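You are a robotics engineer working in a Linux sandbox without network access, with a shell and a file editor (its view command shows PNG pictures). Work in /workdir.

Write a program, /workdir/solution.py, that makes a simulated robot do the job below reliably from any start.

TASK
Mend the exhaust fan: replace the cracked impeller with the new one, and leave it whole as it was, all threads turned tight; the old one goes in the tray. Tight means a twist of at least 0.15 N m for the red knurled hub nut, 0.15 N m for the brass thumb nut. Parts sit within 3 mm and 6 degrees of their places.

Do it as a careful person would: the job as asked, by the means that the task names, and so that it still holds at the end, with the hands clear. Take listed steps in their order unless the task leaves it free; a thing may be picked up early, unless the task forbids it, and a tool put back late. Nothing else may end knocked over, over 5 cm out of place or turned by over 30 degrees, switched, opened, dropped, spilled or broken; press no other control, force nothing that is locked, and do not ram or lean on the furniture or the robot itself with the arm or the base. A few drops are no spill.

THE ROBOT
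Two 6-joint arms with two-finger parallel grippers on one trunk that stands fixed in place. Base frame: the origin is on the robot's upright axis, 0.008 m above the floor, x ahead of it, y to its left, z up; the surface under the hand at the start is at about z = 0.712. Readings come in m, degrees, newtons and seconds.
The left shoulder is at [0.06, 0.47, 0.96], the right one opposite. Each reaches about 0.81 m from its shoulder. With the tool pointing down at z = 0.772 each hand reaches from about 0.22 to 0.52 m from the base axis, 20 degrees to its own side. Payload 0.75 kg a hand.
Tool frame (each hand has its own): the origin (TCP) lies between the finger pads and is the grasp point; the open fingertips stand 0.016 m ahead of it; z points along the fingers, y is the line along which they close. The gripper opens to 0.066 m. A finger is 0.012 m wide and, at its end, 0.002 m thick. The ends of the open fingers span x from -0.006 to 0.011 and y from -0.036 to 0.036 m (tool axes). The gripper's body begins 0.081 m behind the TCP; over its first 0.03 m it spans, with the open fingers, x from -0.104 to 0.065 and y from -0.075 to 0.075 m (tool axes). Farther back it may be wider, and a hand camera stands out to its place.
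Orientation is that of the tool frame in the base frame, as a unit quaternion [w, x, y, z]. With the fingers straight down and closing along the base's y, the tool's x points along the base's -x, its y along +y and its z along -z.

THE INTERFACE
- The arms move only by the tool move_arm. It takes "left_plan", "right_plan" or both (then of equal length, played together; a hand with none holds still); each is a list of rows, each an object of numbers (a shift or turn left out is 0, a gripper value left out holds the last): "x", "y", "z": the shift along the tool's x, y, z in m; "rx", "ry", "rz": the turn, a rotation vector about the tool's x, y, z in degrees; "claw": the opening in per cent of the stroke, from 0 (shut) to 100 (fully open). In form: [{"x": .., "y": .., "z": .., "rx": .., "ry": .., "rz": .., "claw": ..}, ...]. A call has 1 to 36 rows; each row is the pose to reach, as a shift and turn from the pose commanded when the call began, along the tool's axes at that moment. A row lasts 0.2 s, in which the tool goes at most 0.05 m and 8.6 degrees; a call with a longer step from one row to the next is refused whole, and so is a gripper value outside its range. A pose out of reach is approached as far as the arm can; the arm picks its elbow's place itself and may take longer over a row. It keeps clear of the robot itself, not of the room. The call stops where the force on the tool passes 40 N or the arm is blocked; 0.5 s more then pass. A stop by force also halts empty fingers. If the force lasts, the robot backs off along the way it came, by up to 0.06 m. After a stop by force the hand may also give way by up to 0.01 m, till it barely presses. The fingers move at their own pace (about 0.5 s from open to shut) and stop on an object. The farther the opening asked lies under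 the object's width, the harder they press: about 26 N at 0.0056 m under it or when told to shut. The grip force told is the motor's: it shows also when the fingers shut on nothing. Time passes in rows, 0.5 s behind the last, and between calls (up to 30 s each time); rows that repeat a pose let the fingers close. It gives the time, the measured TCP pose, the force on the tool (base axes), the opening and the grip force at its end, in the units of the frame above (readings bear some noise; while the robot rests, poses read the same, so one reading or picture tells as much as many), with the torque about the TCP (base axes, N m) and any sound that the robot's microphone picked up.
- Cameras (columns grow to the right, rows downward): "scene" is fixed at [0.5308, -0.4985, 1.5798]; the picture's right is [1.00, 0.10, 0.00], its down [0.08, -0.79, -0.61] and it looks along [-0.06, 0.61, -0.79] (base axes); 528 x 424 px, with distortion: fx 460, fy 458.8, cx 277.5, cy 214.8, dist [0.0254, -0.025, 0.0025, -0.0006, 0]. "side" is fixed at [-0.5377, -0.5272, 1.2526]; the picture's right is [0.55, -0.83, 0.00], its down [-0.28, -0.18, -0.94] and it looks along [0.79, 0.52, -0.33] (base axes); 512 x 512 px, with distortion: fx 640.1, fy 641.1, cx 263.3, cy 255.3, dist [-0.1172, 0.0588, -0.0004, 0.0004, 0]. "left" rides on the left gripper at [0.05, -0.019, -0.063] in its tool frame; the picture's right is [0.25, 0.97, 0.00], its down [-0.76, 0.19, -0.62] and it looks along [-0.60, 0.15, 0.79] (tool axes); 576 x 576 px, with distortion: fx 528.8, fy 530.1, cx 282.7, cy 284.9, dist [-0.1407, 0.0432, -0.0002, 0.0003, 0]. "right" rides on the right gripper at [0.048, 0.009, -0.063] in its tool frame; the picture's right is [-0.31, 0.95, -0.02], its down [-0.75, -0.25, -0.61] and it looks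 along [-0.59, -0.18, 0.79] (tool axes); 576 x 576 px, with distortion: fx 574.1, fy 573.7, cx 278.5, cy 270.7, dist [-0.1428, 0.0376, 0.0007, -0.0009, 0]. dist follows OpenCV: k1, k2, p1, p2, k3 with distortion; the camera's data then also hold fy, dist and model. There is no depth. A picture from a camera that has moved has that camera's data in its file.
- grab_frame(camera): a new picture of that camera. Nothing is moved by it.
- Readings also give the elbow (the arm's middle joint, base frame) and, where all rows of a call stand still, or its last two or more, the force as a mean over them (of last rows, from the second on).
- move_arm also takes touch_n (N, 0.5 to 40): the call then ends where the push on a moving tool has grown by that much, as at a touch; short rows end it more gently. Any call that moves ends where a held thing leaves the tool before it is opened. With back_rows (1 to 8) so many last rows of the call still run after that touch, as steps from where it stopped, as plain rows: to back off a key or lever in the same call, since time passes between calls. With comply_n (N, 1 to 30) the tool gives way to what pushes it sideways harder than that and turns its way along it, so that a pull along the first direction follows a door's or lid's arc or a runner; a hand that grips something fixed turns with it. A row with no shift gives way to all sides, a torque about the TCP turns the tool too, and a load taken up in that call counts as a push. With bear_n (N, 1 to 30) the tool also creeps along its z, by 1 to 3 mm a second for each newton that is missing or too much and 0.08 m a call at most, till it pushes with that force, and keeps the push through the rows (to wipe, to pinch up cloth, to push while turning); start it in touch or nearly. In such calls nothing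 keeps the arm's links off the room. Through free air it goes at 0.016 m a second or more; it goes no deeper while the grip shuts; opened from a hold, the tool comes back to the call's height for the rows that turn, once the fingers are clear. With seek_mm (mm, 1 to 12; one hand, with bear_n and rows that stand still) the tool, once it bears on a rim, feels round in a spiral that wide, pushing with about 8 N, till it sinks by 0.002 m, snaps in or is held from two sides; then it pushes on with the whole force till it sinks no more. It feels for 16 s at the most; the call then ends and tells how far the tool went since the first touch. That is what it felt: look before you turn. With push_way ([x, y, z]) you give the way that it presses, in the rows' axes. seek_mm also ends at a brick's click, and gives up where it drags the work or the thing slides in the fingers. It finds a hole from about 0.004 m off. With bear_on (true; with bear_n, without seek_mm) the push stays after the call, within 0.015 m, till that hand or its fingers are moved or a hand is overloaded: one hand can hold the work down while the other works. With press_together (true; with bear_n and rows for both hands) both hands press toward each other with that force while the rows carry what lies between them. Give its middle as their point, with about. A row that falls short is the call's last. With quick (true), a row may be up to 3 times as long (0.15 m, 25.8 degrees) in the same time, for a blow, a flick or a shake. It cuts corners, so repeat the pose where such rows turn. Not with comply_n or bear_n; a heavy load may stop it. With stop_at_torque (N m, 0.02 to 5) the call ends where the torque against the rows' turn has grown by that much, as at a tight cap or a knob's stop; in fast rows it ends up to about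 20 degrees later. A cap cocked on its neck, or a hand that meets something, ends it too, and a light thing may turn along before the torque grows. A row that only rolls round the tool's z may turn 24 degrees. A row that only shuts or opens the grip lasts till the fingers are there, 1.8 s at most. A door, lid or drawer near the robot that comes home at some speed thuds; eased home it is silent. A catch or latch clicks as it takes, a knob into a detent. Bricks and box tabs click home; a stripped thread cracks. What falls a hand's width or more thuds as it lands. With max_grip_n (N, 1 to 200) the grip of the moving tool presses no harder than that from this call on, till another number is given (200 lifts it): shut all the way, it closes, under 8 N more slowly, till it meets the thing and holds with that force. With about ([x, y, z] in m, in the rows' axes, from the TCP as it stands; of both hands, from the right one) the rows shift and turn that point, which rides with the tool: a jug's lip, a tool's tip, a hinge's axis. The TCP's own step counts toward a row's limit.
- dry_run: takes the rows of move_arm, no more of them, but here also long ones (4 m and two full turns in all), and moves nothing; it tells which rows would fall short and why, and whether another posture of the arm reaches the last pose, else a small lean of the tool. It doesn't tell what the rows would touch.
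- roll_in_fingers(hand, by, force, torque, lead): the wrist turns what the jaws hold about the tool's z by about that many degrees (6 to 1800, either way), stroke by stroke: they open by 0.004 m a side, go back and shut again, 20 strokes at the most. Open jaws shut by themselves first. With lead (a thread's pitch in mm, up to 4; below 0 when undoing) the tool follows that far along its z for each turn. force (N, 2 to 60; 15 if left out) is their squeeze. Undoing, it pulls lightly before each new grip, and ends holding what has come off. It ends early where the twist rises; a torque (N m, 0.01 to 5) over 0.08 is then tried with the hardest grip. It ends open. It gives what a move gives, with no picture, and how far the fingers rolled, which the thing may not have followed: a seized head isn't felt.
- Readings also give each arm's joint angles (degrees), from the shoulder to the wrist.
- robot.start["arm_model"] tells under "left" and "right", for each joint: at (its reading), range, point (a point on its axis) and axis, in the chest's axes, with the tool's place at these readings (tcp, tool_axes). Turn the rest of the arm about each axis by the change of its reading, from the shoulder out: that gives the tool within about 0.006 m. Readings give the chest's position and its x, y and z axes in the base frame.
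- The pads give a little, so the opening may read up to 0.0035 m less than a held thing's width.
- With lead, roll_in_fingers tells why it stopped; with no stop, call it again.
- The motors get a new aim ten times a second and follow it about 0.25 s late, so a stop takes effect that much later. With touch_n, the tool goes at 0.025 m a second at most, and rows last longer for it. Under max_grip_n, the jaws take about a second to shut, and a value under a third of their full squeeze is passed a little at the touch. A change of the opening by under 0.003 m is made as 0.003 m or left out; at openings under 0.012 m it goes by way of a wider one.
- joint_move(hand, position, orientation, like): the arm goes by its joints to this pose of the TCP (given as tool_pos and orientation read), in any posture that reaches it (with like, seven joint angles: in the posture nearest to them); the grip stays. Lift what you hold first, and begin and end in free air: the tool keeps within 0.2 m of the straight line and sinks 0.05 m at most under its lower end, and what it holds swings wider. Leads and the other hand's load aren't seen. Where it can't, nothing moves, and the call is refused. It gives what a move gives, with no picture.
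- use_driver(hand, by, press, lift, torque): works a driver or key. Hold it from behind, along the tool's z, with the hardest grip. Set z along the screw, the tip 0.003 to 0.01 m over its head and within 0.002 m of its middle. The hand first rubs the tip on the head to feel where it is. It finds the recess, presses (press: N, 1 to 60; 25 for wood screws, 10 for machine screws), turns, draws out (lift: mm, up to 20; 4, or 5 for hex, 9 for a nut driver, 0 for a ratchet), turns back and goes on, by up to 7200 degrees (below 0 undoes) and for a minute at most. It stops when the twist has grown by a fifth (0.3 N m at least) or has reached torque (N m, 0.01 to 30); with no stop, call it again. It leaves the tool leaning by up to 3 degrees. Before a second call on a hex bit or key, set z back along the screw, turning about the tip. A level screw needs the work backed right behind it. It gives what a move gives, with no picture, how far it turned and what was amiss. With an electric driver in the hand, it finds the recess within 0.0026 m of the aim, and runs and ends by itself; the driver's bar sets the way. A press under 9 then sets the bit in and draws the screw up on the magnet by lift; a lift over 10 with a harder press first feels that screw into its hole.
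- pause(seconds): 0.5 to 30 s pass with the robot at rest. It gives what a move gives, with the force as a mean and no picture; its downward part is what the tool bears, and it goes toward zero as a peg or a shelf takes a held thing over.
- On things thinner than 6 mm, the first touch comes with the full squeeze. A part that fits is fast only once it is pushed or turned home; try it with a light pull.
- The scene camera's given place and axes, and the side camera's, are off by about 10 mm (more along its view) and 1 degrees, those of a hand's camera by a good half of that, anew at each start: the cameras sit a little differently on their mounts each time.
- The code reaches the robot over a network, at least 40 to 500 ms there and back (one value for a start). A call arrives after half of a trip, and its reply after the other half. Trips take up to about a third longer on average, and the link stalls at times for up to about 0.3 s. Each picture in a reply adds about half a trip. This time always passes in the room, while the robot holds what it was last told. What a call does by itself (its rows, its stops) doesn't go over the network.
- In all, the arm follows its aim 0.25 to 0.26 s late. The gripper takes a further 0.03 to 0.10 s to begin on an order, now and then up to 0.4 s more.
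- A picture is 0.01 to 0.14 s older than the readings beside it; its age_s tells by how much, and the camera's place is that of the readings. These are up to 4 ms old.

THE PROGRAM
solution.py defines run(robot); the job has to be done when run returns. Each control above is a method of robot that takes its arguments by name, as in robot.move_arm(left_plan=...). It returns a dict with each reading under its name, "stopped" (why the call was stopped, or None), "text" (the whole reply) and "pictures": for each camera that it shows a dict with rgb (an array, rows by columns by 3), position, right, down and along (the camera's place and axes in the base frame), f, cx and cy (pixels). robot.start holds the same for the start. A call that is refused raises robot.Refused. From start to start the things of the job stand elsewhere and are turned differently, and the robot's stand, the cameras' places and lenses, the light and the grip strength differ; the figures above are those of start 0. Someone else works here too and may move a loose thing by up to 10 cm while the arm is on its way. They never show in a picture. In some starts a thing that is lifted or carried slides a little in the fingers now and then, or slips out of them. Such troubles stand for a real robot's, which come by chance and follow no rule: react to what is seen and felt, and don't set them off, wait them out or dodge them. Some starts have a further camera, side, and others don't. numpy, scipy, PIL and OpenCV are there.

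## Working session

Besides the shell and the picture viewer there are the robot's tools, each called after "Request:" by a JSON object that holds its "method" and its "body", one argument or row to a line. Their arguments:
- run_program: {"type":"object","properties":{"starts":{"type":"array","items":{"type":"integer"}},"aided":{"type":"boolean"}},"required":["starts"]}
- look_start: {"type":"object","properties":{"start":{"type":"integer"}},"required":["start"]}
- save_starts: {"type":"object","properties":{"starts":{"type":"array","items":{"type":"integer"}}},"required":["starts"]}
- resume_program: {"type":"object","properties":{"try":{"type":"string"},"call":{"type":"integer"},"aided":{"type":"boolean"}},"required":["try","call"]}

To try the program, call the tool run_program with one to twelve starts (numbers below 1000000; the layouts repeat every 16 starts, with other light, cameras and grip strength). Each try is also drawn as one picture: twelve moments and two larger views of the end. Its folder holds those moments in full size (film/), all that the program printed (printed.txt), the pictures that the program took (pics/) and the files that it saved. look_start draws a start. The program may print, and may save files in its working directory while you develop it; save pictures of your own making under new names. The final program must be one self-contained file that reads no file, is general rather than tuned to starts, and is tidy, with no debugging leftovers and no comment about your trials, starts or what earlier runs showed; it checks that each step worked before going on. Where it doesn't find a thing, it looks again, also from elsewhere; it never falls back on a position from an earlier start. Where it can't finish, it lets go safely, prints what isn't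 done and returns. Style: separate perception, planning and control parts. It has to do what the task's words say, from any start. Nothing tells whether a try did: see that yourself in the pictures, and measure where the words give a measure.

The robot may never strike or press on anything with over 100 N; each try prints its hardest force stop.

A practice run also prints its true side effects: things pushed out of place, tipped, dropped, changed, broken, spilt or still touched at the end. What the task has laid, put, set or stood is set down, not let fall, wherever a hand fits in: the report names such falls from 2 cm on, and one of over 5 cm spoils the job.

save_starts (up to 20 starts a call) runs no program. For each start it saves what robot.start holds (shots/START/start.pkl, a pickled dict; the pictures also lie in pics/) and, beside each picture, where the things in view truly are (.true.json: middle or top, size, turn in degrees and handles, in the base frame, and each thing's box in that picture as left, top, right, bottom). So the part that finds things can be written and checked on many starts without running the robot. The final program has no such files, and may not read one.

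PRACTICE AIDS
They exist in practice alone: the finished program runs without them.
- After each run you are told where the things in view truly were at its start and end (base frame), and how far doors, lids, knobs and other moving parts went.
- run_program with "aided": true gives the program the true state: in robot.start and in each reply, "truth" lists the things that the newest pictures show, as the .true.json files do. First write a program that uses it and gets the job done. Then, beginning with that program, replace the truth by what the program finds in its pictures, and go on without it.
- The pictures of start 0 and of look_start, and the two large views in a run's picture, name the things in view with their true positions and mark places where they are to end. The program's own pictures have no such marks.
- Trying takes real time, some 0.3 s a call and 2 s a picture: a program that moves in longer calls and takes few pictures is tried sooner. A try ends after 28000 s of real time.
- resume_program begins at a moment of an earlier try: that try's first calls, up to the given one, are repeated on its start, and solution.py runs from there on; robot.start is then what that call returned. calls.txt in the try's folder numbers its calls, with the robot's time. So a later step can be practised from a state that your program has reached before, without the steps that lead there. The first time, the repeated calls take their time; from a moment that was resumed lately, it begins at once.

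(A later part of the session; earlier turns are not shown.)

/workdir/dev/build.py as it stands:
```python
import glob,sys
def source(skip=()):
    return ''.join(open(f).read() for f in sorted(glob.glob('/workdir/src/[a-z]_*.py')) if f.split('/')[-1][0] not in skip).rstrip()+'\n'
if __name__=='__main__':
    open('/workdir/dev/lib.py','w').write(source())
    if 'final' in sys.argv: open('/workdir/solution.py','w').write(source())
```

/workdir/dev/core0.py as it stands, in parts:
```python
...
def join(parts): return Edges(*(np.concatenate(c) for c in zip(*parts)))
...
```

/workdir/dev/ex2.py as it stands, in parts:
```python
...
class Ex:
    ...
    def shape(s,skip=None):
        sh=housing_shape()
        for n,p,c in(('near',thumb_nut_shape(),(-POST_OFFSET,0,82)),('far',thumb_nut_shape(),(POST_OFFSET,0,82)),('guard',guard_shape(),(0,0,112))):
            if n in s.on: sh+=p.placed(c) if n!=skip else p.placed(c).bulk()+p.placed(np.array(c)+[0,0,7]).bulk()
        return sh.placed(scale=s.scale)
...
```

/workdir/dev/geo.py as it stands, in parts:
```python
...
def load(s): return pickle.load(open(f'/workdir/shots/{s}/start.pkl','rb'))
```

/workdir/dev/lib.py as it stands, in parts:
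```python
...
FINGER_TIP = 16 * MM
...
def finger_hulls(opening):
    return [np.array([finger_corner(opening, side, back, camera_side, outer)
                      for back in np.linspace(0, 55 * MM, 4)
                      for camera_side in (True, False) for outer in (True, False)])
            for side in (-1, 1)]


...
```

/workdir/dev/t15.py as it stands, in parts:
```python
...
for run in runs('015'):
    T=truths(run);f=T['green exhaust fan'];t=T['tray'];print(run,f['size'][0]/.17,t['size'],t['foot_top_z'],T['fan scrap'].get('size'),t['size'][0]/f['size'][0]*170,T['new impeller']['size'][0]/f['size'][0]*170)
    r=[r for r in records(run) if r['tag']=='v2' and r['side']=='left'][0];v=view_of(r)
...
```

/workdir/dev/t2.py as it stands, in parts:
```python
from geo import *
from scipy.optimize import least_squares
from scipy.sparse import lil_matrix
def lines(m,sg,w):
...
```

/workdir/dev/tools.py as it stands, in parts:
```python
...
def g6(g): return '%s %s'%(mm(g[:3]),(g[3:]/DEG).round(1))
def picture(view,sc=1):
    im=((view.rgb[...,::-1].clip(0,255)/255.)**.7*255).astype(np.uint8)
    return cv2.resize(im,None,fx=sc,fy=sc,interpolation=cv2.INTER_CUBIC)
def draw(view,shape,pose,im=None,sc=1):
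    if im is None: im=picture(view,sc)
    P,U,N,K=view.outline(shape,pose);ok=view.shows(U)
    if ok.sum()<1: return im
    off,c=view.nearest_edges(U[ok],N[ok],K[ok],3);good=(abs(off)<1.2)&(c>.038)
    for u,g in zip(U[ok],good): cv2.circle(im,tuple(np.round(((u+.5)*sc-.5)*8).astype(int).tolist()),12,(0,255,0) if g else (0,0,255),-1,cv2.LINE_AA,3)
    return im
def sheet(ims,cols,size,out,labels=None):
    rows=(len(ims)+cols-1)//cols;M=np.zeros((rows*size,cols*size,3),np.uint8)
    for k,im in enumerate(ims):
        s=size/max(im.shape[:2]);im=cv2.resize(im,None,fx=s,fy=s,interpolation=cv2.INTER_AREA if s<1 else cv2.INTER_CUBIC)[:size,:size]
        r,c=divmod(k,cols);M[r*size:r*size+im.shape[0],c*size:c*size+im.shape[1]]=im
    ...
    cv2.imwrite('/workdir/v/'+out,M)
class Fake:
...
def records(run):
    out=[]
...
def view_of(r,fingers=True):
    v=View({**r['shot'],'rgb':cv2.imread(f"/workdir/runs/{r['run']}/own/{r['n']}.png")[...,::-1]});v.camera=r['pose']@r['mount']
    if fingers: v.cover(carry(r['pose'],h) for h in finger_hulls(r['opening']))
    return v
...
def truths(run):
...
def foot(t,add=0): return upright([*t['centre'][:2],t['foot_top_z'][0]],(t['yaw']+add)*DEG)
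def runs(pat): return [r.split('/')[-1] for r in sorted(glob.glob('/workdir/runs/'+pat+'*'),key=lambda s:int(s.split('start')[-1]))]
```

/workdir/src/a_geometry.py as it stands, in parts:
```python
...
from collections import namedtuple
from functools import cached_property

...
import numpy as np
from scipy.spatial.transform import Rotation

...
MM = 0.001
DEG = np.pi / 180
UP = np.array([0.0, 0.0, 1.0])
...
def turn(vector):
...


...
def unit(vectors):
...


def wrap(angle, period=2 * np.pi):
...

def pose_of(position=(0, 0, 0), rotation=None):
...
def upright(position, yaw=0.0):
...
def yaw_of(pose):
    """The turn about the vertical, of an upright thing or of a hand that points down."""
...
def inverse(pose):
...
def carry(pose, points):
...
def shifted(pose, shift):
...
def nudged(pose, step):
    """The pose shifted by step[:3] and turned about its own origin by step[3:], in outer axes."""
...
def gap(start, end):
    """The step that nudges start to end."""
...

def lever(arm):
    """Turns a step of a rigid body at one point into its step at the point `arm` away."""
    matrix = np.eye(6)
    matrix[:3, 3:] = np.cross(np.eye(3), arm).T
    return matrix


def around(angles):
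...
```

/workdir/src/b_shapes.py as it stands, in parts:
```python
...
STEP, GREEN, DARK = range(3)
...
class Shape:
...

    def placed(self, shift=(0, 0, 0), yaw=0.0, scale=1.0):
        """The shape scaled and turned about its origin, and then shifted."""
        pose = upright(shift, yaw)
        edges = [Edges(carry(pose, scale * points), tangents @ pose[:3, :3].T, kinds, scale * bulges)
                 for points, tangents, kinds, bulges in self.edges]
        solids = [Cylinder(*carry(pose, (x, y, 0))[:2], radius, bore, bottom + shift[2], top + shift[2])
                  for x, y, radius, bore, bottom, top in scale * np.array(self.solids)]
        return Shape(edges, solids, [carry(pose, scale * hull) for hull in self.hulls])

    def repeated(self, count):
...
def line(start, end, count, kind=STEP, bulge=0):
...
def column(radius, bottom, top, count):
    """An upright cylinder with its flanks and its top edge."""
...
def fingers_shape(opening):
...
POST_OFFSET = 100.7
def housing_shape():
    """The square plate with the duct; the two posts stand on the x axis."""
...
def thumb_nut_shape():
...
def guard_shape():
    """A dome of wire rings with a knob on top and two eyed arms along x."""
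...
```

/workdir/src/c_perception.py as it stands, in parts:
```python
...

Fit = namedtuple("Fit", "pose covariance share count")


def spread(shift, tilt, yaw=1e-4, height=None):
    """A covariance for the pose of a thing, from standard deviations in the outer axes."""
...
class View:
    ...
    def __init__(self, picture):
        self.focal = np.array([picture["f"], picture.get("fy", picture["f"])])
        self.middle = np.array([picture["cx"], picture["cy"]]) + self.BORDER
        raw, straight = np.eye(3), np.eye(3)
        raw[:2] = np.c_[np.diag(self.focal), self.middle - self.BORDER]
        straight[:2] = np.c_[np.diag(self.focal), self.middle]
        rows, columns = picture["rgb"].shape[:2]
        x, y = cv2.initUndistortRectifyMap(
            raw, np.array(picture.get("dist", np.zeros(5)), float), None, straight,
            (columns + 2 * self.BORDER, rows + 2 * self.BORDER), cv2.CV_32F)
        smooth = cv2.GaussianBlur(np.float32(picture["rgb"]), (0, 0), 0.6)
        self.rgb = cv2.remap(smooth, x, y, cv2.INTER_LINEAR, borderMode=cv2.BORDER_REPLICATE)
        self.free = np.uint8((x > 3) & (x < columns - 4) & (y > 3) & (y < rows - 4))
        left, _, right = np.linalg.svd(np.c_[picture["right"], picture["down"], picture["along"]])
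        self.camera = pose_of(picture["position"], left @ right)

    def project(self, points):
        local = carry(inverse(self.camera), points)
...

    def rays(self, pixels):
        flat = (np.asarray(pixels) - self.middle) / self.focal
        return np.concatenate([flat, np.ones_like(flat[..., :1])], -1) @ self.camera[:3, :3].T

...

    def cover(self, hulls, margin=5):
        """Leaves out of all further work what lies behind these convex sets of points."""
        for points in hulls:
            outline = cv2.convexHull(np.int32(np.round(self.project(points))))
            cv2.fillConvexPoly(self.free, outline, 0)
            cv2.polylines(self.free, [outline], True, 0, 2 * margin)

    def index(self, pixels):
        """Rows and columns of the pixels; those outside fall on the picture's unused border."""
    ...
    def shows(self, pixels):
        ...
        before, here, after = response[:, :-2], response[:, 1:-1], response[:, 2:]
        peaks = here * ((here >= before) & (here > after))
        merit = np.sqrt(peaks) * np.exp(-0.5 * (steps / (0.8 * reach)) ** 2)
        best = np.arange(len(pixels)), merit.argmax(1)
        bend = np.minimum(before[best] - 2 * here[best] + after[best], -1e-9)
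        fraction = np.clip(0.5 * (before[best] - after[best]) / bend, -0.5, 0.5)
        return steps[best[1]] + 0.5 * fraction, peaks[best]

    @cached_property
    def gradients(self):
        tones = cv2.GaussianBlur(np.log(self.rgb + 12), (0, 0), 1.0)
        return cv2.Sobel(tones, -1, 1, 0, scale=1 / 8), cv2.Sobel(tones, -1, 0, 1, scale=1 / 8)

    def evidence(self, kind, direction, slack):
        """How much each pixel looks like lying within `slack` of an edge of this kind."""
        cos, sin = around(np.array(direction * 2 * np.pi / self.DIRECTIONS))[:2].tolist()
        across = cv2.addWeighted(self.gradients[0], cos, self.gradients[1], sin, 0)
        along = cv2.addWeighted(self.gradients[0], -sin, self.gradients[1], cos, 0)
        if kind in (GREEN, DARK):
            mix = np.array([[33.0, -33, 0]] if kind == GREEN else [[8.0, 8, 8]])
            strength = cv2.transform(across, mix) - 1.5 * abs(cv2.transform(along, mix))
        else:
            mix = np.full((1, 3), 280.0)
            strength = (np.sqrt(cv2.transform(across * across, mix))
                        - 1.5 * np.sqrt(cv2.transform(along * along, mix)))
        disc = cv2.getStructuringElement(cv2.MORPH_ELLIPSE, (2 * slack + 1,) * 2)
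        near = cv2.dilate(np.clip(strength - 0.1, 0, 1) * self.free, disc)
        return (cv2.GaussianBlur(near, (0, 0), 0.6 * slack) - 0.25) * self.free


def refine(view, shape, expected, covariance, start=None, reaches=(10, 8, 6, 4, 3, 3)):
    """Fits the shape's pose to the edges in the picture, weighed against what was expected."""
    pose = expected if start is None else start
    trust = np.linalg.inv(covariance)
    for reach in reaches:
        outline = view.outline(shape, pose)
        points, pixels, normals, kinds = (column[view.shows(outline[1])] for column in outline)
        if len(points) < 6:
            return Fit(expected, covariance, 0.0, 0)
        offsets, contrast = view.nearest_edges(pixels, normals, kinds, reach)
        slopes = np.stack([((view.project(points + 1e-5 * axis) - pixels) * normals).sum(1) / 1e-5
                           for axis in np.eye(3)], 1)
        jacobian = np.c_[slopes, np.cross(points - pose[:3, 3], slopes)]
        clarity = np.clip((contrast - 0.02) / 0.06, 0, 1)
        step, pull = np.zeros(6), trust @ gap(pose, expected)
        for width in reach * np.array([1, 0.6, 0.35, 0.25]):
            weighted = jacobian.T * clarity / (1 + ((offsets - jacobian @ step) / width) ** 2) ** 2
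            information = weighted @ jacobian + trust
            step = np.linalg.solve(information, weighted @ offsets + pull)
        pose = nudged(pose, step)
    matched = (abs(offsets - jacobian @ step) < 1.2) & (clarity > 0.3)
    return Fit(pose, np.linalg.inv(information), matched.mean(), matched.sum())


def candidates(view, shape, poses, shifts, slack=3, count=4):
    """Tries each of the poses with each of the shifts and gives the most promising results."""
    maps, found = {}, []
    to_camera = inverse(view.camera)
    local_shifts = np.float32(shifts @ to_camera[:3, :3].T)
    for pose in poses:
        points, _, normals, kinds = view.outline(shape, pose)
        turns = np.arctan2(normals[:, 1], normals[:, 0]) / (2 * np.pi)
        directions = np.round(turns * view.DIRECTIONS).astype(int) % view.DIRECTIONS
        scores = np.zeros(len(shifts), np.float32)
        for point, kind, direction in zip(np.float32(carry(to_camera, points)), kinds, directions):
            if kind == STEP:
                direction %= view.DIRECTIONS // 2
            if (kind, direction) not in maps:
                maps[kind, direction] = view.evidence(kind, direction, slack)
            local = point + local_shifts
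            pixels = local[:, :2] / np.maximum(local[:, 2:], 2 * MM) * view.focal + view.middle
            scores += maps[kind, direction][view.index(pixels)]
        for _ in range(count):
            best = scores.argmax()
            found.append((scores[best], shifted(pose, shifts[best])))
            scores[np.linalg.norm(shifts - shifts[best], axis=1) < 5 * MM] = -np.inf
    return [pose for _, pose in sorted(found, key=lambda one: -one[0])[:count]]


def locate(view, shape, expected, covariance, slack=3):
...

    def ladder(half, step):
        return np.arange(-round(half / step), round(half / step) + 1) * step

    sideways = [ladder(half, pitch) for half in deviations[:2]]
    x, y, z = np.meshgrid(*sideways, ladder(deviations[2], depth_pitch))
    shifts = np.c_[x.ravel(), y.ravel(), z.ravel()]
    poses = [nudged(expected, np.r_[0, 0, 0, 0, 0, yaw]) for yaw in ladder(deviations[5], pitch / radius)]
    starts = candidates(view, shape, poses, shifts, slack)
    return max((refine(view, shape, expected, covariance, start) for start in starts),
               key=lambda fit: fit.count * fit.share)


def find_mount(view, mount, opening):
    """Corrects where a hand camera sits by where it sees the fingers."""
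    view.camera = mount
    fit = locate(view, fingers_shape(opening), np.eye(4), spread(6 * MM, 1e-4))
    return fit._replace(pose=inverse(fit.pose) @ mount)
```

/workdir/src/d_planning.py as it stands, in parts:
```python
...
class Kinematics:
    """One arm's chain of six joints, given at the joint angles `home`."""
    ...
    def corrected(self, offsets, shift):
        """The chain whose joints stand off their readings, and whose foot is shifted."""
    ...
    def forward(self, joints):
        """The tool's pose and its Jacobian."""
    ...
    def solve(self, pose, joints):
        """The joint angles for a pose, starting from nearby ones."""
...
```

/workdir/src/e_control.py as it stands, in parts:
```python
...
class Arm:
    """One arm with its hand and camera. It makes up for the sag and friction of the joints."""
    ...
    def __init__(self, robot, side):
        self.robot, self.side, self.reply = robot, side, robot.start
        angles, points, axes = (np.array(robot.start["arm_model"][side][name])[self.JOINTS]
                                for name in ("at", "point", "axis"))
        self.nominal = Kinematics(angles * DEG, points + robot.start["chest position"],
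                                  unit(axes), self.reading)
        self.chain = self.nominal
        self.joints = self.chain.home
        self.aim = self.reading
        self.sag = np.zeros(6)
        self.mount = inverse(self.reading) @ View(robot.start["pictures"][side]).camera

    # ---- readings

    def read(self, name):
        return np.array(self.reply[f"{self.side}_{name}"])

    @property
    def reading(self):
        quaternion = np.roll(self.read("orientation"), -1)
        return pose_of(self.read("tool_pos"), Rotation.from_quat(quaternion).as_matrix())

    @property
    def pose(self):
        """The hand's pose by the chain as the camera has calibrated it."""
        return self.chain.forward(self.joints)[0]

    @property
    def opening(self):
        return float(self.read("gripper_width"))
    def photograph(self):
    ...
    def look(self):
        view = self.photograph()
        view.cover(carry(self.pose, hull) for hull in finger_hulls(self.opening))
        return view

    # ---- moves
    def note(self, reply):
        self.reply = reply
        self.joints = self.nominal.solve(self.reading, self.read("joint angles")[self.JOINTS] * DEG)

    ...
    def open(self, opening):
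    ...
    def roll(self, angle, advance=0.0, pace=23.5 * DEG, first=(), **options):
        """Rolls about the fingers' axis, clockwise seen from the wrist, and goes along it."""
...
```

View /workdir/v/a.png

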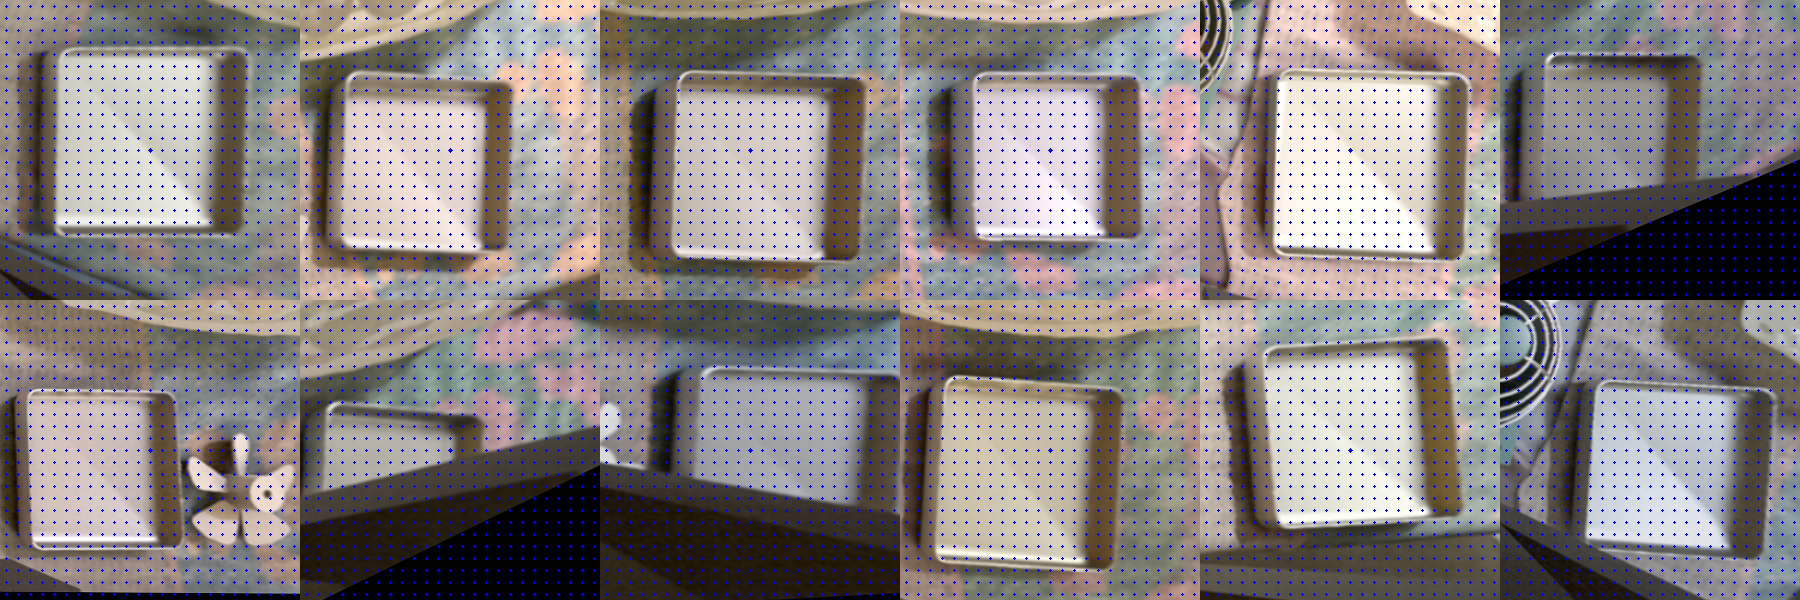

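```bash
cd /workdir && python - <<'E'
p='src/b_shapes.py';s=open(p).read()
s=s.rstrip()+'''


def tray_shape():
    rim = line((66, 73.5, 20), (-66, 73.5, 20), 24) + line((73, 68, 20), (68, 73, 20), 1)
    return (rim + line((60, 71, 2), (-60, 71, 2), 10)).repeated(4)


'''
open(p,'w').write(s)
p='src/c_perception.py';s=open(p).read()
i=s.index('    def evidence');j=s.index('def refine')
s=s[:i]+'''    def evidence(self, kind, direction, slack):
        """How much each pixel looks like lying within `slack` of an edge of this kind."""
        if (kind, direction, slack) in self.maps:
            return self.maps[kind, direction, slack]
        cos, sin = around(np.array(direction * 2 * np.pi / self.DIRECTIONS))[:2].tolist()
        across = cv2.addWeighted(self.gradients[0], cos, self.gradients[1], sin, 0)
        along = cv2.addWeighted(self.gradients[0], -sin, self.gradients[1], cos, 0)
        if kind == STEP:
            mix = np.full((1, 3), 280.0)
            strength = (np.sqrt(cv2.transform(across * across, mix))
                        - 1.5 * np.sqrt(cv2.transform(along * along, mix)))
        else:
            mix = np.array([[33.0, -33, 0]] if kind == GREEN else [[8.0, 8, 8]])
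            strength = cv2.transform(across, mix) - 1.5 * abs(cv2.transform(along, mix))
        disc = cv2.getStructuringElement(cv2.MORPH_ELLIPSE, (2 * slack + 1,) * 2)
        near = cv2.dilate(np.clip(strength - 0.1, 0, 1) * self.free, disc)
        clutter = 0.12 + 0.6 * cv2.blur(near, (12 * slack,) * 2)
        self.maps[kind, direction, slack] = self.free * (
            cv2.GaussianBlur(near, (0, 0), 0.6 * slack) - clutter)
        return self.maps[kind, direction, slack]


'''+s[j:]
s=s.replace('''        self.camera = pose_of(picture["position"], left @ right)
''','''        self.camera = pose_of(picture["position"], left @ right)
        self.maps = {}
''').replace('''    def cover(self, hulls, margin=5):
        """Leaves out of all further work what lies behind these convex sets of points."""
        for points in hulls:
            outline = cv2.convexHull(np.int32(np.round(self.project(points))))
            cv2.fillConvexPoly(self.free, outline, 0)
            cv2.polylines(self.free, [outline], True, 0, 2 * margin)
''','''    def without(self, hulls, pose, margin=5):
        """The view less what lies behind these convex sets of points."""
        view = copy(self)
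        view.free, view.maps = self.free.copy(), {}
        for points in hulls:
            outline = cv2.convexHull(np.int32(np.round(self.project(carry(pose, points)))))
            cv2.fillConvexPoly(view.free, outline, 0)
            cv2.polylines(view.free, [outline], True, 0, 2 * margin)
        return view
''')
i=s.index('def candidates')
s=s[:i]+'''def ladder(half, step):
    return np.arange(-round(half / step), round(half / step) + 1) * step


def grid(halves, steps):
    axes = np.meshgrid(*[ladder(half, step) for half, step in zip(halves, steps)])
    return np.stack([axis.ravel() for axis in axes], 1)


def candidates(view, shape, middle, ranges, slack, thinning=1):
    """Scores poses within the ranges (x, y, z, yaw) of the middle one; gives the best few."""
    points = view.outline(shape, middle)[0]
    sight = points.mean(0) - view.camera[:3, 3]
    pitch = 1.3 * slack * np.linalg.norm(sight) / view.focal[0]
    radius = np.linalg.norm(points - points.mean(0), axis=1).mean()
    shifts = grid(ranges[:3], (pitch, pitch, pitch * abs(sight[2]) / radius))
    to_camera, found = inverse(view.camera), []
    local_shifts = np.float32(shifts @ to_camera[:3, :3].T)
    for yaw in ladder(ranges[3], pitch / radius):
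        pose = nudged(middle, np.r_[0, 0, 0, 0, 0, yaw])
        points, _, normals, kinds = (column[::thinning] for column in view.outline(shape, pose))
        turns = np.arctan2(normals[:, 1], normals[:, 0]) / (2 * np.pi)
        directions = np.round(turns * view.DIRECTIONS).astype(int)
        directions %= np.where(kinds == STEP, view.DIRECTIONS // 2, view.DIRECTIONS)
        scores = np.zeros(len(shifts), np.float32)
        for kind, direction in set(zip(kinds, directions)):
            alike = points[(kinds == kind) & (directions == direction)]
            local = np.float32(carry(to_camera, alike))[:, None] + local_shifts
            pixels = local[..., :2] / np.maximum(local[..., 2:], 2 * MM) * view.focal + view.middle
            scores += view.evidence(kind, direction, slack)[view.index(pixels)].sum(0)
        for _ in range(3):
            best = scores.argmax()
            found.append((scores[best], shifted(pose, shifts[best])))
            scores[np.linalg.norm(shifts - shifts[best], axis=1) < 3 * pitch] = -np.inf
    return found


def foremost(scored, count):
    return [pose for _, pose in sorted(scored, key=lambda one: -one[0])[:count]]


def best_of(fits):
    return max(fits, key=lambda fit: fit.count * fit.share ** 2, default=Fit(None, None, 0.0, 0))


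def locate(view, shape, expected, covariance, slack=3):
    """Finds the shape anywhere within 2.5 standard deviations of the expected pose."""
    ranges = 2.5 * np.sqrt(np.diag(covariance))[[0, 1, 2, 5]]
    starts = foremost(candidates(view, shape, expected, ranges, slack), 4)
    return best_of(refine(view, shape, expected, covariance, start) for start in starts)


def search(view, shape, centre, radius, period, height=2 * MM, tilt=1 * DEG):
    """Fits of an upright shape that stands within `radius` of the centre, turned any way.

    `height` and `tilt` are the standard deviations of the level that it stands on.
    """
    size = 0.4 * (view.camera[2, 3] - centre[2])
    corners = grid((size / 2, size / 2, 0), [size / 2] * 3)
    ranges, scored = (size / 2, size / 2, 2 * height, period / 2), []
    for tile in centre + grid((radius, radius, 0), [size] * 3):
        if view.shows(view.project(tile + corners)).sum() > 1:
            scored += candidates(view, shape, upright(tile), ranges, 5, 1 + shape.count // 250)
    fits, tried = [], []
    for start in foremost(scored, 200):
        if len(fits) < 12 and sum(distance(start, other) < 15 * MM for other in tried) < 3:
            tried.append(start)
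            expected = shifted(start, (centre[2] - start[2, 3]) * UP)
            covariance = spread(30 * MM, tilt, 10 * DEG if period else 1e-4, height)
            fits.append(refine(view, shape, expected, covariance, start, (14, 12) + REACHES))
    return fits


def find_mount(view, mount, opening):
    """Corrects where a hand camera sits by where it sees the fingers."""
    view = copy(view)
    view.camera = mount
    fit = locate(view, fingers_shape(opening), np.eye(4), spread(7 * MM, 1e-4))
    return fit._replace(pose=inverse(fit.pose) @ mount)


'''
s=s.replace('reaches=(10, 8, 6, 4, 3, 3)','reaches=REACHES').replace('''Fit = namedtuple("Fit", "pose covariance share count")
''','''# `count` edge points of a shape were matched, which is `share` of those in view.
Fit = namedtuple("Fit", "pose covariance share count")
REACHES = (10, 8, 6, 4, 3, 3)
''')
open(p,'w').write(s)
p='src/b_shapes.py';s=open(p).read()
s=s.replace('''    def placed(self''','''    @property
    def count(self):
        return sum(len(edges.points) for edges in self.edges)

    def placed(self''')
open(p,'w').write(s)
p='src/a_geometry.py';s=open(p).read()
s=s.replace('from functools','from copy import copy\nfrom functools').replace('''def lever(''','''def distance(first, second):
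    """How far apart two poses are, seen from above."""
    return np.linalg.norm(first[:2, 3] - second[:2, 3])


def lever(''')
open(p,'w').write(s)
E
python dev/build.py; sed -i "s/    if fingers: v.cover(carry(r\['pose'\],h) for h in finger_hulls(r\['opening'\]))/    if fingers: v=v.without(finger_hulls(r['opening']),r['pose'])/" dev/tools.py
cat > dev/t16.py <<'E'
from tools import *
ims=[];lab=[]
sh=(housing_shape()+guard_shape().placed((0,0,61))+thumb_nut_shape().placed((POST_OFFSET,0,65.3)).repeated(2)).placed(scale=.96*MM)
for run in runs('015'):
    T=truths(run);f=T['green exhaust fan']
    for tag in('v1','v2'):
        r=[r for r in records(run) if r['tag']==tag and r['side']=='left'][0];v=view_of(r);t=time.time()
        fs=search(v,sh,np.array([.42,.2,.715]),.25,np.pi,20*MM,4*DEG);b=best_of(fs)
        print(run,tag,'%.1fs'%(time.time()-t),'%.2f %d'%(b.share,b.count),g6(gap(foot(f,45),b.pose)),' '.join('%.2f/%d'%(x.share,x.count) for x in fs[:7]))
        ims.append(draw(v,sh,b.pose))
sheet(ims,6,300,'a.png')
E
python dev/t16.py
```

```text
Still running in the background as job /tmp/bash_jobs.1000/26ef3464d455 (pid 3635).
```

```bash
cd /workdir && cat /tmp/bash_jobs.1000/26ef3464d455/stdout /tmp/bash_jobs.1000/26ef3464d455/stderr; top -bn1 | head -12; kill -- -$(cat /tmp/bash_jobs.1000/26ef3464d455/pid)
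```

```text
top - 12:47:41 up  1:56,  0 users,  load average: 1.00, 0.87, 0.49
Tasks: 83 total, 2 running, 81 sleep, 0 d-sleep, 0 stopped, 0 zombie
%Cpu(s): 51.2 us,  0.0 sy,  0.0 ni, 48.8 id,  0.0 wa,  0.0 hi,  0.0 si,  0.0 st 
MiB Mem :   3984.7 total,   3300.0 free,    484.8 used,    423.4 buff/cache     
MiB Swap:      0.0 total,      0.0 free,      0.0 used.   3500.0 avail Mem 

  PID USER      PR  NI    VIRT    RES    SHR S  %CPU  %MEM     TIME+ COMMAND
 3641 agent     20   0  648640 192732  50584 R  99.3   4.7   9:44.77 python3.13
    1 root      10 -10   65628  13640  10196 S   0.0   0.3   0:18.38 process_a+
    2 root      20   0       0      0      0 S   0.0   0.0   0:00.00 kthreadd
    3 root      20   0       0      0      0 S   0.0   0.0   0:00.00 pool_work+
    4 root       0 -20       0      0      0 I   0.0   0.0   0:00.00 kworker/R+
```

```bash
cd /workdir && cat > dev/t17.py <<'E'
from tools import *
import cProfile,pstats
sh=(housing_shape()+guard_shape().placed((0,0,61))+thumb_nut_shape().placed((POST_OFFSET,0,65.3)).repeated(2)).placed(scale=.96*MM)
r=[r for r in records('015_start7') if r['tag']=='v1' and r['side']=='left'][0];v=view_of(r);print(sh.count)
cProfile.run("fs=search(v,sh,np.array([.42,.2,.715]),.25,np.pi,20*MM,4*DEG)",'/tmp/p');pstats.Stats('/tmp/p').sort_stats('tottime').print_stats(8)
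print([(round(f.share,2),f.count) for f in fs])
E
timeout 200 python dev/t17.py | cut -c1-150
```

```text
732
Mon Jan  4 12:48:14 2027    /tmp/p

         896649 function calls in 28.397 seconds

   Ordered by: internal time
   List reduced from 170 to 8 due to restriction <8>

   ncalls  tottime  percall  cumtime  percall filename:lineno(function)
       19   21.198    1.116   27.932    1.470 /workdir/dev/lib.py:480(candidates)
    47818    0.753    0.000    0.753    0.000 {method 'reduce' of 'numpy.ufunc' objects}
      968    0.469    0.000    1.056    0.001 /workdir/dev/lib.py:116(hidden)
    10607    0.365    0.000    4.707    0.000 /workdir/dev/lib.py:378(index)
    16028    0.247    0.000    0.247    0.000 {method 'astype' of 'numpy.ndarray' objects}
       96    0.110    0.001    0.250    0.003 /workdir/dev/lib.py:394(nearest_edges)
    15351    0.108    0.000    0.111    0.000 /workdir/dev/lib.py:69(carry)


[(np.float64(0.84), np.int64(456)), (np.float64(0.84), np.int64(456)), (np.float64(0.83), np.int64(455)), (np.float64(0.84), np.int64(456)), (np.float
```

```bash
cd /workdir && python - <<'E'
p='src/c_perception.py';s=open(p).read()
s=s.replace('''    to_camera, found = inverse(view.camera), []
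    local_shifts = np.float32(shifts @ to_camera[:3, :3].T)
''','''    moves, found = view.homogeneous(view.camera[:3, 3] + shifts), []
''').replace('''            local = np.float32(carry(to_camera, alike))[:, None] + local_shifts
            pixels = local[..., :2] / np.maximum(local[..., 2:], 2 * MM) * view.focal + view.middle
            scores += view.evidence(kind, direction, slack)[view.index(pixels)].sum(0)
''','''            x, y, depth = view.homogeneous(alike)[:, :, None] + moves[:, None]
            depth = np.maximum(depth, 2 * MM)
            scores += cv2.remap(view.evidence(kind, direction, slack), x / depth, y / depth,
                                cv2.INTER_NEAREST).sum(0)
''').replace('''    def rays(self''','''    def homogeneous(self, points):
        """Three rows: the points' columns and rows times their depths, and the depths."""
        local = carry(inverse(self.camera), points)
        local[:, :2] = local[:, :2] * self.focal + local[:, 2:] * self.middle
        return np.ascontiguousarray(local.T, np.float32)

    def rays(self''').replace("1 + shape.count // 250","1 + shape.count // 180")
open(p,'w').write(s)
E
python dev/build.py; timeout 200 python dev/t17.py | cut -c1-130 | head -14; timeout 400 python -u dev/t16.py
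```

```text
732
Mon Jan  4 12:48:25 2027    /tmp/p

         896846 function calls in 3.755 seconds

   Ordered by: internal time
   List reduced from 172 to 8 due to restriction <8>

   ncalls  tottime  percall  cumtime  percall filename:lineno(function)
    10677    0.928    0.000    0.928    0.000 {remap}
    47817    0.674    0.000    0.674    0.000 {method 'reduce' of 'numpy.ufunc' objects}
       19    0.598    0.031    3.294    0.173 /workdir/dev/lib.py:486(candidates)
      968    0.434    0.000    0.997    0.001 /workdir/dev/lib.py:116(hidden)
       96    0.105    0.001    0.246    0.003 /workdir/dev/lib.py:400(nearest_edges)
015_start0 v1 3.4s 0.80 429 [3.2 9.6 7.3] [ 0.6 -1.3  0.2] 0.80/428 0.80/427 0.79/425 0.80/427 0.80/429 0.79/426 0.80/428
015_start0 v2 3.9s 0.83 388 [ 4.4 -1.7 11.9] [ 0.1 -1.3  0.1] 0.83/385 0.83/388 0.83/386 0.39/219 0.33/184 0.38/212 0.36/190
015_start1 v1 3.8s 0.83 474 [-10.3  14.7   1.7] [ 1.9  0.5 -2.3] 0.83/472 0.83/474 0.83/471 0.83/472 0.38/218 0.45/252 0.30/166
015_start1 v2 3.9s 0.86 253 [3.3 9.6 8.9] [ 1.7 -0.4 -2. ] 0.32/143 0.32/143 0.33/152 0.33/149 0.30/149 0.31/150 0.33/154
015_start2 v1 3.8s 0.87 464 [ -5.5 -17.8  -3.2] [-1.1 -0.3 -1.5] 0.87/464 0.86/460 0.87/464 0.86/461 0.86/462 0.86/462 0.86/462
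015_start2 v2 4.5s 0.88 437 [ -0.8 -12.4  -7. ] [-0.7  0.1 -1.5] 0.88/436 0.88/437 0.88/436 0.39/226 0.88/437 0.39/216 0.34/194
015_start4 v1 3.7s 0.88 486 [-5.6  0.2  8.3] [-0.7  0.6 -0.3] 0.88/483 0.88/484 0.88/483 0.88/484 0.88/486 0.88/486 0.44/245
015_start4 v2 4.2s 0.89 414 [-6.9 -1.6  5.7] [-0.3  0.8 -0.4] 0.89/414 0.89/413 0.89/413 0.40/205 0.35/181 0.39/208 0.28/159
015_start5 v1 3.4s 0.89 494 [ -1.5 -13.4   7. ] [-1.5 -1.1 -2.3] 0.89/493 0.88/492 0.89/493 0.89/493 0.88/491 0.89/493 0.43/243
015_start5 v2 3.8s 0.88 341 [ -2.  -17.7   0.2] [-2.   0.1 -2.3] 0.88/341 0.88/341 0.88/340 0.44/181 0.88/341 0.43/181 0.44/180
015_start7 v1 3.6s 0.84 457 [ 11.2   1.6 -19. ] [ 1.5 -1.7 -0.2] 0.84/456 0.84/456 0.84/456 0.84/456 0.84/456 0.84/456 0.84/456
015_start7 v2 3.1s 0.89 511 [ 14.1  -2.3 -12. ] [ 1.  -2.6  0. ] 0.89/511 0.89/511 0.89/511 0.38/204 0.40/222 0.32/161 0.30/165
015_start8 v1 4.1s 0.89 484 [-28.6 -12.3 -19.5] [ 0.2  4.8 -0.6] 0.89/484 0.89/483 0.89/481 0.89/483 0.89/482 0.89/483 0.89/482
015_start8 v2 5.0s 0.91 384 [-15.3  20.4 -19.7] [ 3.1  3.6 -0.5] 0.91/384 0.91/384 0.91/384 0.45/213 0.40/188 0.49/198 0.41/195
015_start9 v1 2.8s 0.75 353 [-21.    8.8 -17.6] [ 2.2  0.7 -3.4] 0.74/350 0.74/351 0.74/351 0.74/352 0.50/232 0.38/202 0.50/231
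015_start9 v2 2.4s 0.87 466 [-0.5 12.9 -8.1] [ 2.5 -0.4 -3.3] 0.87/466 0.87/465 0.87/465 0.45/212 0.39/213 0.37/166 0.38/209
015_start10 v1 2.7s 0.79 436 [ 2.3 -2.3 13.5] [-1.5 -2.3 -1.6] 0.79/433 0.79/433 0.79/436 0.44/245 0.79/432 0.48/260 0.48/261
015_start10 v2 3.0s 0.90 492 [  1.5 -16.7  11.8] [-2.5 -1.3 -1.6] 0.90/491 0.90/492 0.90/491 0.45/256 0.43/252 0.43/243 0.41/238
015_start13 v1 3.3s 0.88 503 [-15.3  -8.3  -9. ] [ 0.1  1.  -3.8] 0.88/501 0.88/501 0.88/502 0.88/502 0.88/503 0.88/501 0.39/218
015_start13 v2 4.1s 0.35 185 [ -30.6 -453.9   47.8] [  2.8   0.6 -15.4] 0.34/174 0.35/180 0.35/185 0.30/145 0.32/171 0.30/157 0.33/179
015_start14 v1 2.6s 0.83 436 [ 16.1 -13.8  -3.8] [-1.7  0.9  3.1] 0.82/435 0.82/433 0.82/433 0.82/434 0.82/435 0.82/432 0.83/436
015_start14 v2 3.1s 0.88 498 [-1.5 -1.8 -8.7] [-0.7  1.5  3.1] 0.88/497 0.88/498 0.88/497 0.57/326 0.41/240 0.44/255 0.39/224
015_start15 v1 2.7s 0.83 456 [ -4.9 -14.1  11.5] [-2.2 -2.3 -2.9] 0.83/454 0.83/453 0.83/453 0.83/454 0.82/452 0.83/454 0.82/452
015_start15 v2 2.9s 0.91 519 [ -1.3 -19.5   5.7] [-2.6 -1.1 -3. ] 0.91/519 0.91/519 0.91/519 0.43/244 0.41/238 0.38/221 0.36/208
```

```bash
cd /workdir && python - <<'E'
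p='src/c_perception.py';s=open(p).read()
s=s.rstrip()+'''


Sighting = namedtuple("Sighting", "joints camera fit")
Calibration = namedtuple("Calibration", "chain mount size landmark misfit")


def wobble(point, pivot, shift, angle):
    """The covariance of a pose at `point` that is seen from an unsure pose at `pivot`."""
    arm = lever(point[:3, 3] - pivot[:3, 3])
    return arm @ spread(shift, angle, angle) @ arm.T


def calibrate(chain, mount, sightings, landmark, known):
    """Corrects an arm and its camera so that all sightings of an upright landmark agree.

    Unless the landmark is known, its pose and its size are found too.
    """
    freedom = 1e-3 if known else 1
    deviations = np.r_[np.array([1.5, 1.5, 1.5, 3, 2, 3, 0.5, 0.5, 0.5]) * DEG, [6 * MM] * 3,
                       freedom * np.array([0.05, 0.05, 0.05, 0, 0, 10 * DEG, 0.04])]
    whiteners = [np.linalg.inv(np.linalg.cholesky(
        4 * fit.covariance + wobble(fit.pose, camera, 0.6 * MM, 0.15 * DEG)))
        for _, camera, fit in sightings]

    def explain(numbers):
        offsets, twist, shift, step, growth = np.split(numbers * deviations, [6, 9, 12, 18])
        size, place = 1 + growth[0], nudged(landmark, step)
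        arm = chain.corrected(offsets, shift)
        pivot = 0.5 * FINGER_TIP * UP
        seat = pose_of(pivot, turn(twist)) @ shifted(mount, -pivot)
        misfit = []
        for (joints, camera, fit), whitener in zip(sightings, whiteners):
            local = inverse(camera) @ fit.pose
            local[:3, 3] *= size
            misfit.append(whitener @ gap(place, arm.forward(joints)[0] @ seat @ local))
        return Calibration(arm, seat, size, place, np.concatenate(misfit))

    return explain(least_squares(lambda numbers: np.r_[explain(numbers).misfit, numbers],
                                 np.zeros(len(deviations)), loss="soft_l1", f_scale=3).x)


def bare_table(views, points):
    """Which points of a level grid lie on a bare surface: there the views show the same pattern."""
    window = (21, 21)
    patterns = []
    for view in views:
        pixels = np.float32(view.project(points))
        tone = cv2.remap(np.log(cv2.blur(view.rgb, (3, 3)).sum(2) + 30), pixels, None,
                         cv2.INTER_LINEAR)
        detail = cv2.GaussianBlur(tone, (0, 0), 1) - cv2.GaussianBlur(tone, (0, 0), 3)
        detail /= np.sqrt(cv2.GaussianBlur(detail * detail, (0, 0), 3)) + 1e-3
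        patterns.append(detail * view.shows(pixels))
    likeness = np.zeros(points.shape[:2])
    for first, second in combinations(patterns, 2):
        energy = np.maximum(cv2.blur(first * first, window), cv2.blur(second * second, window))
        for shift in product(range(-2, 3), repeat=2):
            common = cv2.blur(first * np.roll(second, shift, (0, 1)), window)
            likeness = np.maximum(likeness, common / (energy + 0.05))
    return likeness


'''
open(p,'w').write(s)
p='src/a_geometry.py';s=open(p).read()
s=s.replace('cached_property\n','cached_property\nfrom itertools import combinations, product\n').replace('from scipy.spatial','from scipy.optimize import least_squares\nfrom scipy.spatial')
open(p,'w').write(s)
p='src/e_control.py';s=open(p).read()
s=s.replace('''        self.nominal = Kinematics(angles * DEG, points + robot.start["chest position"],
                                  unit(axes), self.reading)
''','''        self.senses = np.r_[np.ones(5), -np.sign(axes[5] @ self.reading[:3, 2])]
        self.nominal = Kinematics(self.senses * angles * DEG,
                                  points + robot.start["chest position"],
                                  self.senses[:, None] * unit(axes), self.reading)
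''').replace('''        self.joints = self.nominal.solve(self.reading, self.read("joint angles")[self.JOINTS] * DEG)''','''        angles = self.senses * self.read("joint angles")[self.JOINTS] * DEG
        self.joints = self.nominal.solve(self.reading, angles)''').replace('''        view = self.photograph()
        view.cover(carry(self.pose, hull) for hull in finger_hulls(self.opening))
        return view
''','''        return self.photograph().without(finger_hulls(self.opening), self.pose)
''')
open(p,'w').write(s)
E
python dev/build.py; cat > dev/t16.py <<'E'
from tools import *
ims=[];lab=[];out={}
S=(housing_shape()+guard_shape().placed((0,0,61))+thumb_nut_shape().placed((POST_OFFSET,0,65.3)).repeated(2));sh=S.placed(scale=.96*MM)
for run in runs('015'):
    T=truths(run);f=T['green exhaust fan'];a=Arm(Fake(pickle.load(open(f'runs/{run}/start.pkl','rb'))),'left');R={r['tag']:r for r in records(run) if r['side']=='left'}
    see=[];c=Calibration(a.nominal,R['v1']['mount'],1,foot(f,45),0)
    def V(tag):
        r=R[tag];r['pose']=c.chain.forward(r['joints'])[0];r['mount']=c.mount;return view_of(r)
    for tag in('v1','v2','p4','p3'):
        v=V(tag)
        b=best_of(search(v,sh,c.landmark[:3,3],0,np.pi,20*MM,4*DEG))
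        if b.share>.7:
            if abs(wrap(yaw_of(b.pose)-yaw_of(c.landmark)))>2:b=b._replace(pose=b.pose@upright((0,0,0),np.pi))
            see.append(Sighting(R[tag]['joints'],v.camera,b));c=calibrate(a.nominal,R['cal']['mount']*0+records(run)[3]['mount'],see,foot(f,45),False)
    print(run,len(see),'size %.3f %.3f'%(c.size*.96,f['size'][0]/.17),g6(gap(foot(f,45),c.landmark)),((a.nominal.home-c.chain.home)/DEG).round(1),'misfit %.1f'%c.misfit.std())
    for t in R: V(t)
    out[run]=(c,R)
pickle.dump(out,open('/tmp/cal.pkl','wb'))
E
timeout 500 python -u dev/t16.py
cat > dev/t17.py <<'E'
from tools import *
out=pickle.load(open('/tmp/cal.pkl','rb'));ims=[]
for run,(c,R) in out.items():
    p=c.landmark[:3,3];x,y=np.meshgrid(np.arange(.15,.7,.0015),np.arange(.05,.75,.0015),indexing='ij');P=np.stack([x,y,0*x+p[2]],-1)
    vs=[view_of(R[t]) for t in('v1','p1','p2','p3')];t=time.time();L=bare_table(vs,P)
    im=np.zeros(P.shape,np.uint8)
    for v in vs[::-1]:
        U=np.float32(v.project(P));m=v.shows(U);im[m]=cv2.remap(picture(v),U,None,1)[m]
    for th,col in((.5,(0,0,255)),(.65,(0,255,0))): cv2.drawContours(im,cv2.findContours(np.uint8(L>th),cv2.RETR_LIST,1)[0],-1,col,1)
    ims.append(im[::-1,::-1])
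cv2.imwrite('v/a.png',np.vstack([np.hstack(ims[i:i+4]) for i in(0,4,8)]));print(time.time()-t)
E
python dev/t17.py
```

```text
015_start0 3 size 0.988 0.982 [-1.6 -4.2 -6.7] [0.  0.  0.3] [-0.   0.4  0.4  0.6  0.4  0.1] misfit 0.3
015_start1 3 size 0.984 0.982 [ 0.7 -5.1  0.2] [ 0.   0.  -0.9] [-0.   0.  -0.2  1.5 -0.4  1.1] misfit 0.3
015_start2 3 size 0.945 0.941 [ 2.1 -1.2 -3.8] [0.  0.  0.6] [ 0.   0.4 -0.2 -0.4  0.2  2.2] misfit 0.6
015_start4 3 size 0.977 0.976 [-0.1  0.4  1.7] [ 0.   0.  -0.2] [-0.  -0.1 -0.1 -0.4  0.2  0.2] misfit 0.3
015_start5 3 size 0.963 0.959 [-1.   2.5 -4.7] [0. 0. 0.] [ 0.   0.3  0.3 -1.5  0.6  2.4] misfit 0.2
015_start7 4 size 0.937 0.941 [-8.7 -4.3 -1.6] [ 0.   0.  -0.9] [-0.1 -0.1  0.6  1.6  1.  -1.1] misfit 0.5
015_start8 3 size 0.917 0.924 [15.7 -1.3  9.6] [ 0.   0.  -0.1] [ 0.1 -0.1 -1.4  0.6 -3.3  0.5] misfit 0.5
015_start9 4 size 0.946 0.947 [-1.1 -5.9  2.3] [ 0.   0.  -0.9] [-0.1 -0.2  0.   2.2 -0.7  2.1] misfit 0.3
015_start10 3 size 0.984 0.982 [-4.7  0.5 -7.6] [0.  0.  0.6] [ 0.   0.3  0.8 -1.3  1.1  2.3] misfit 0.4
015_start13 1 size 0.958 0.947 [-5.9 -7.3 -4.3] [ 0.   0.  -3.3] [-0.1 -0.2 -0.3  0.1 -0.4  0.4] misfit 0.0
015_start14 4 size 0.940 0.941 [ 6.6  2.2 -2.1] [0.  0.  0.4] [ 0.1  0.4 -0.1 -1.5 -1.  -2.4] misfit 0.5
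015_start15 3 size 0.960 0.965 [-1.9  4.3 -6.9] [0.  0.  0.7] [ 0.   0.3  0.9 -1.6  0.6  3.7] misfit 0.4
0.1981029510498047
```

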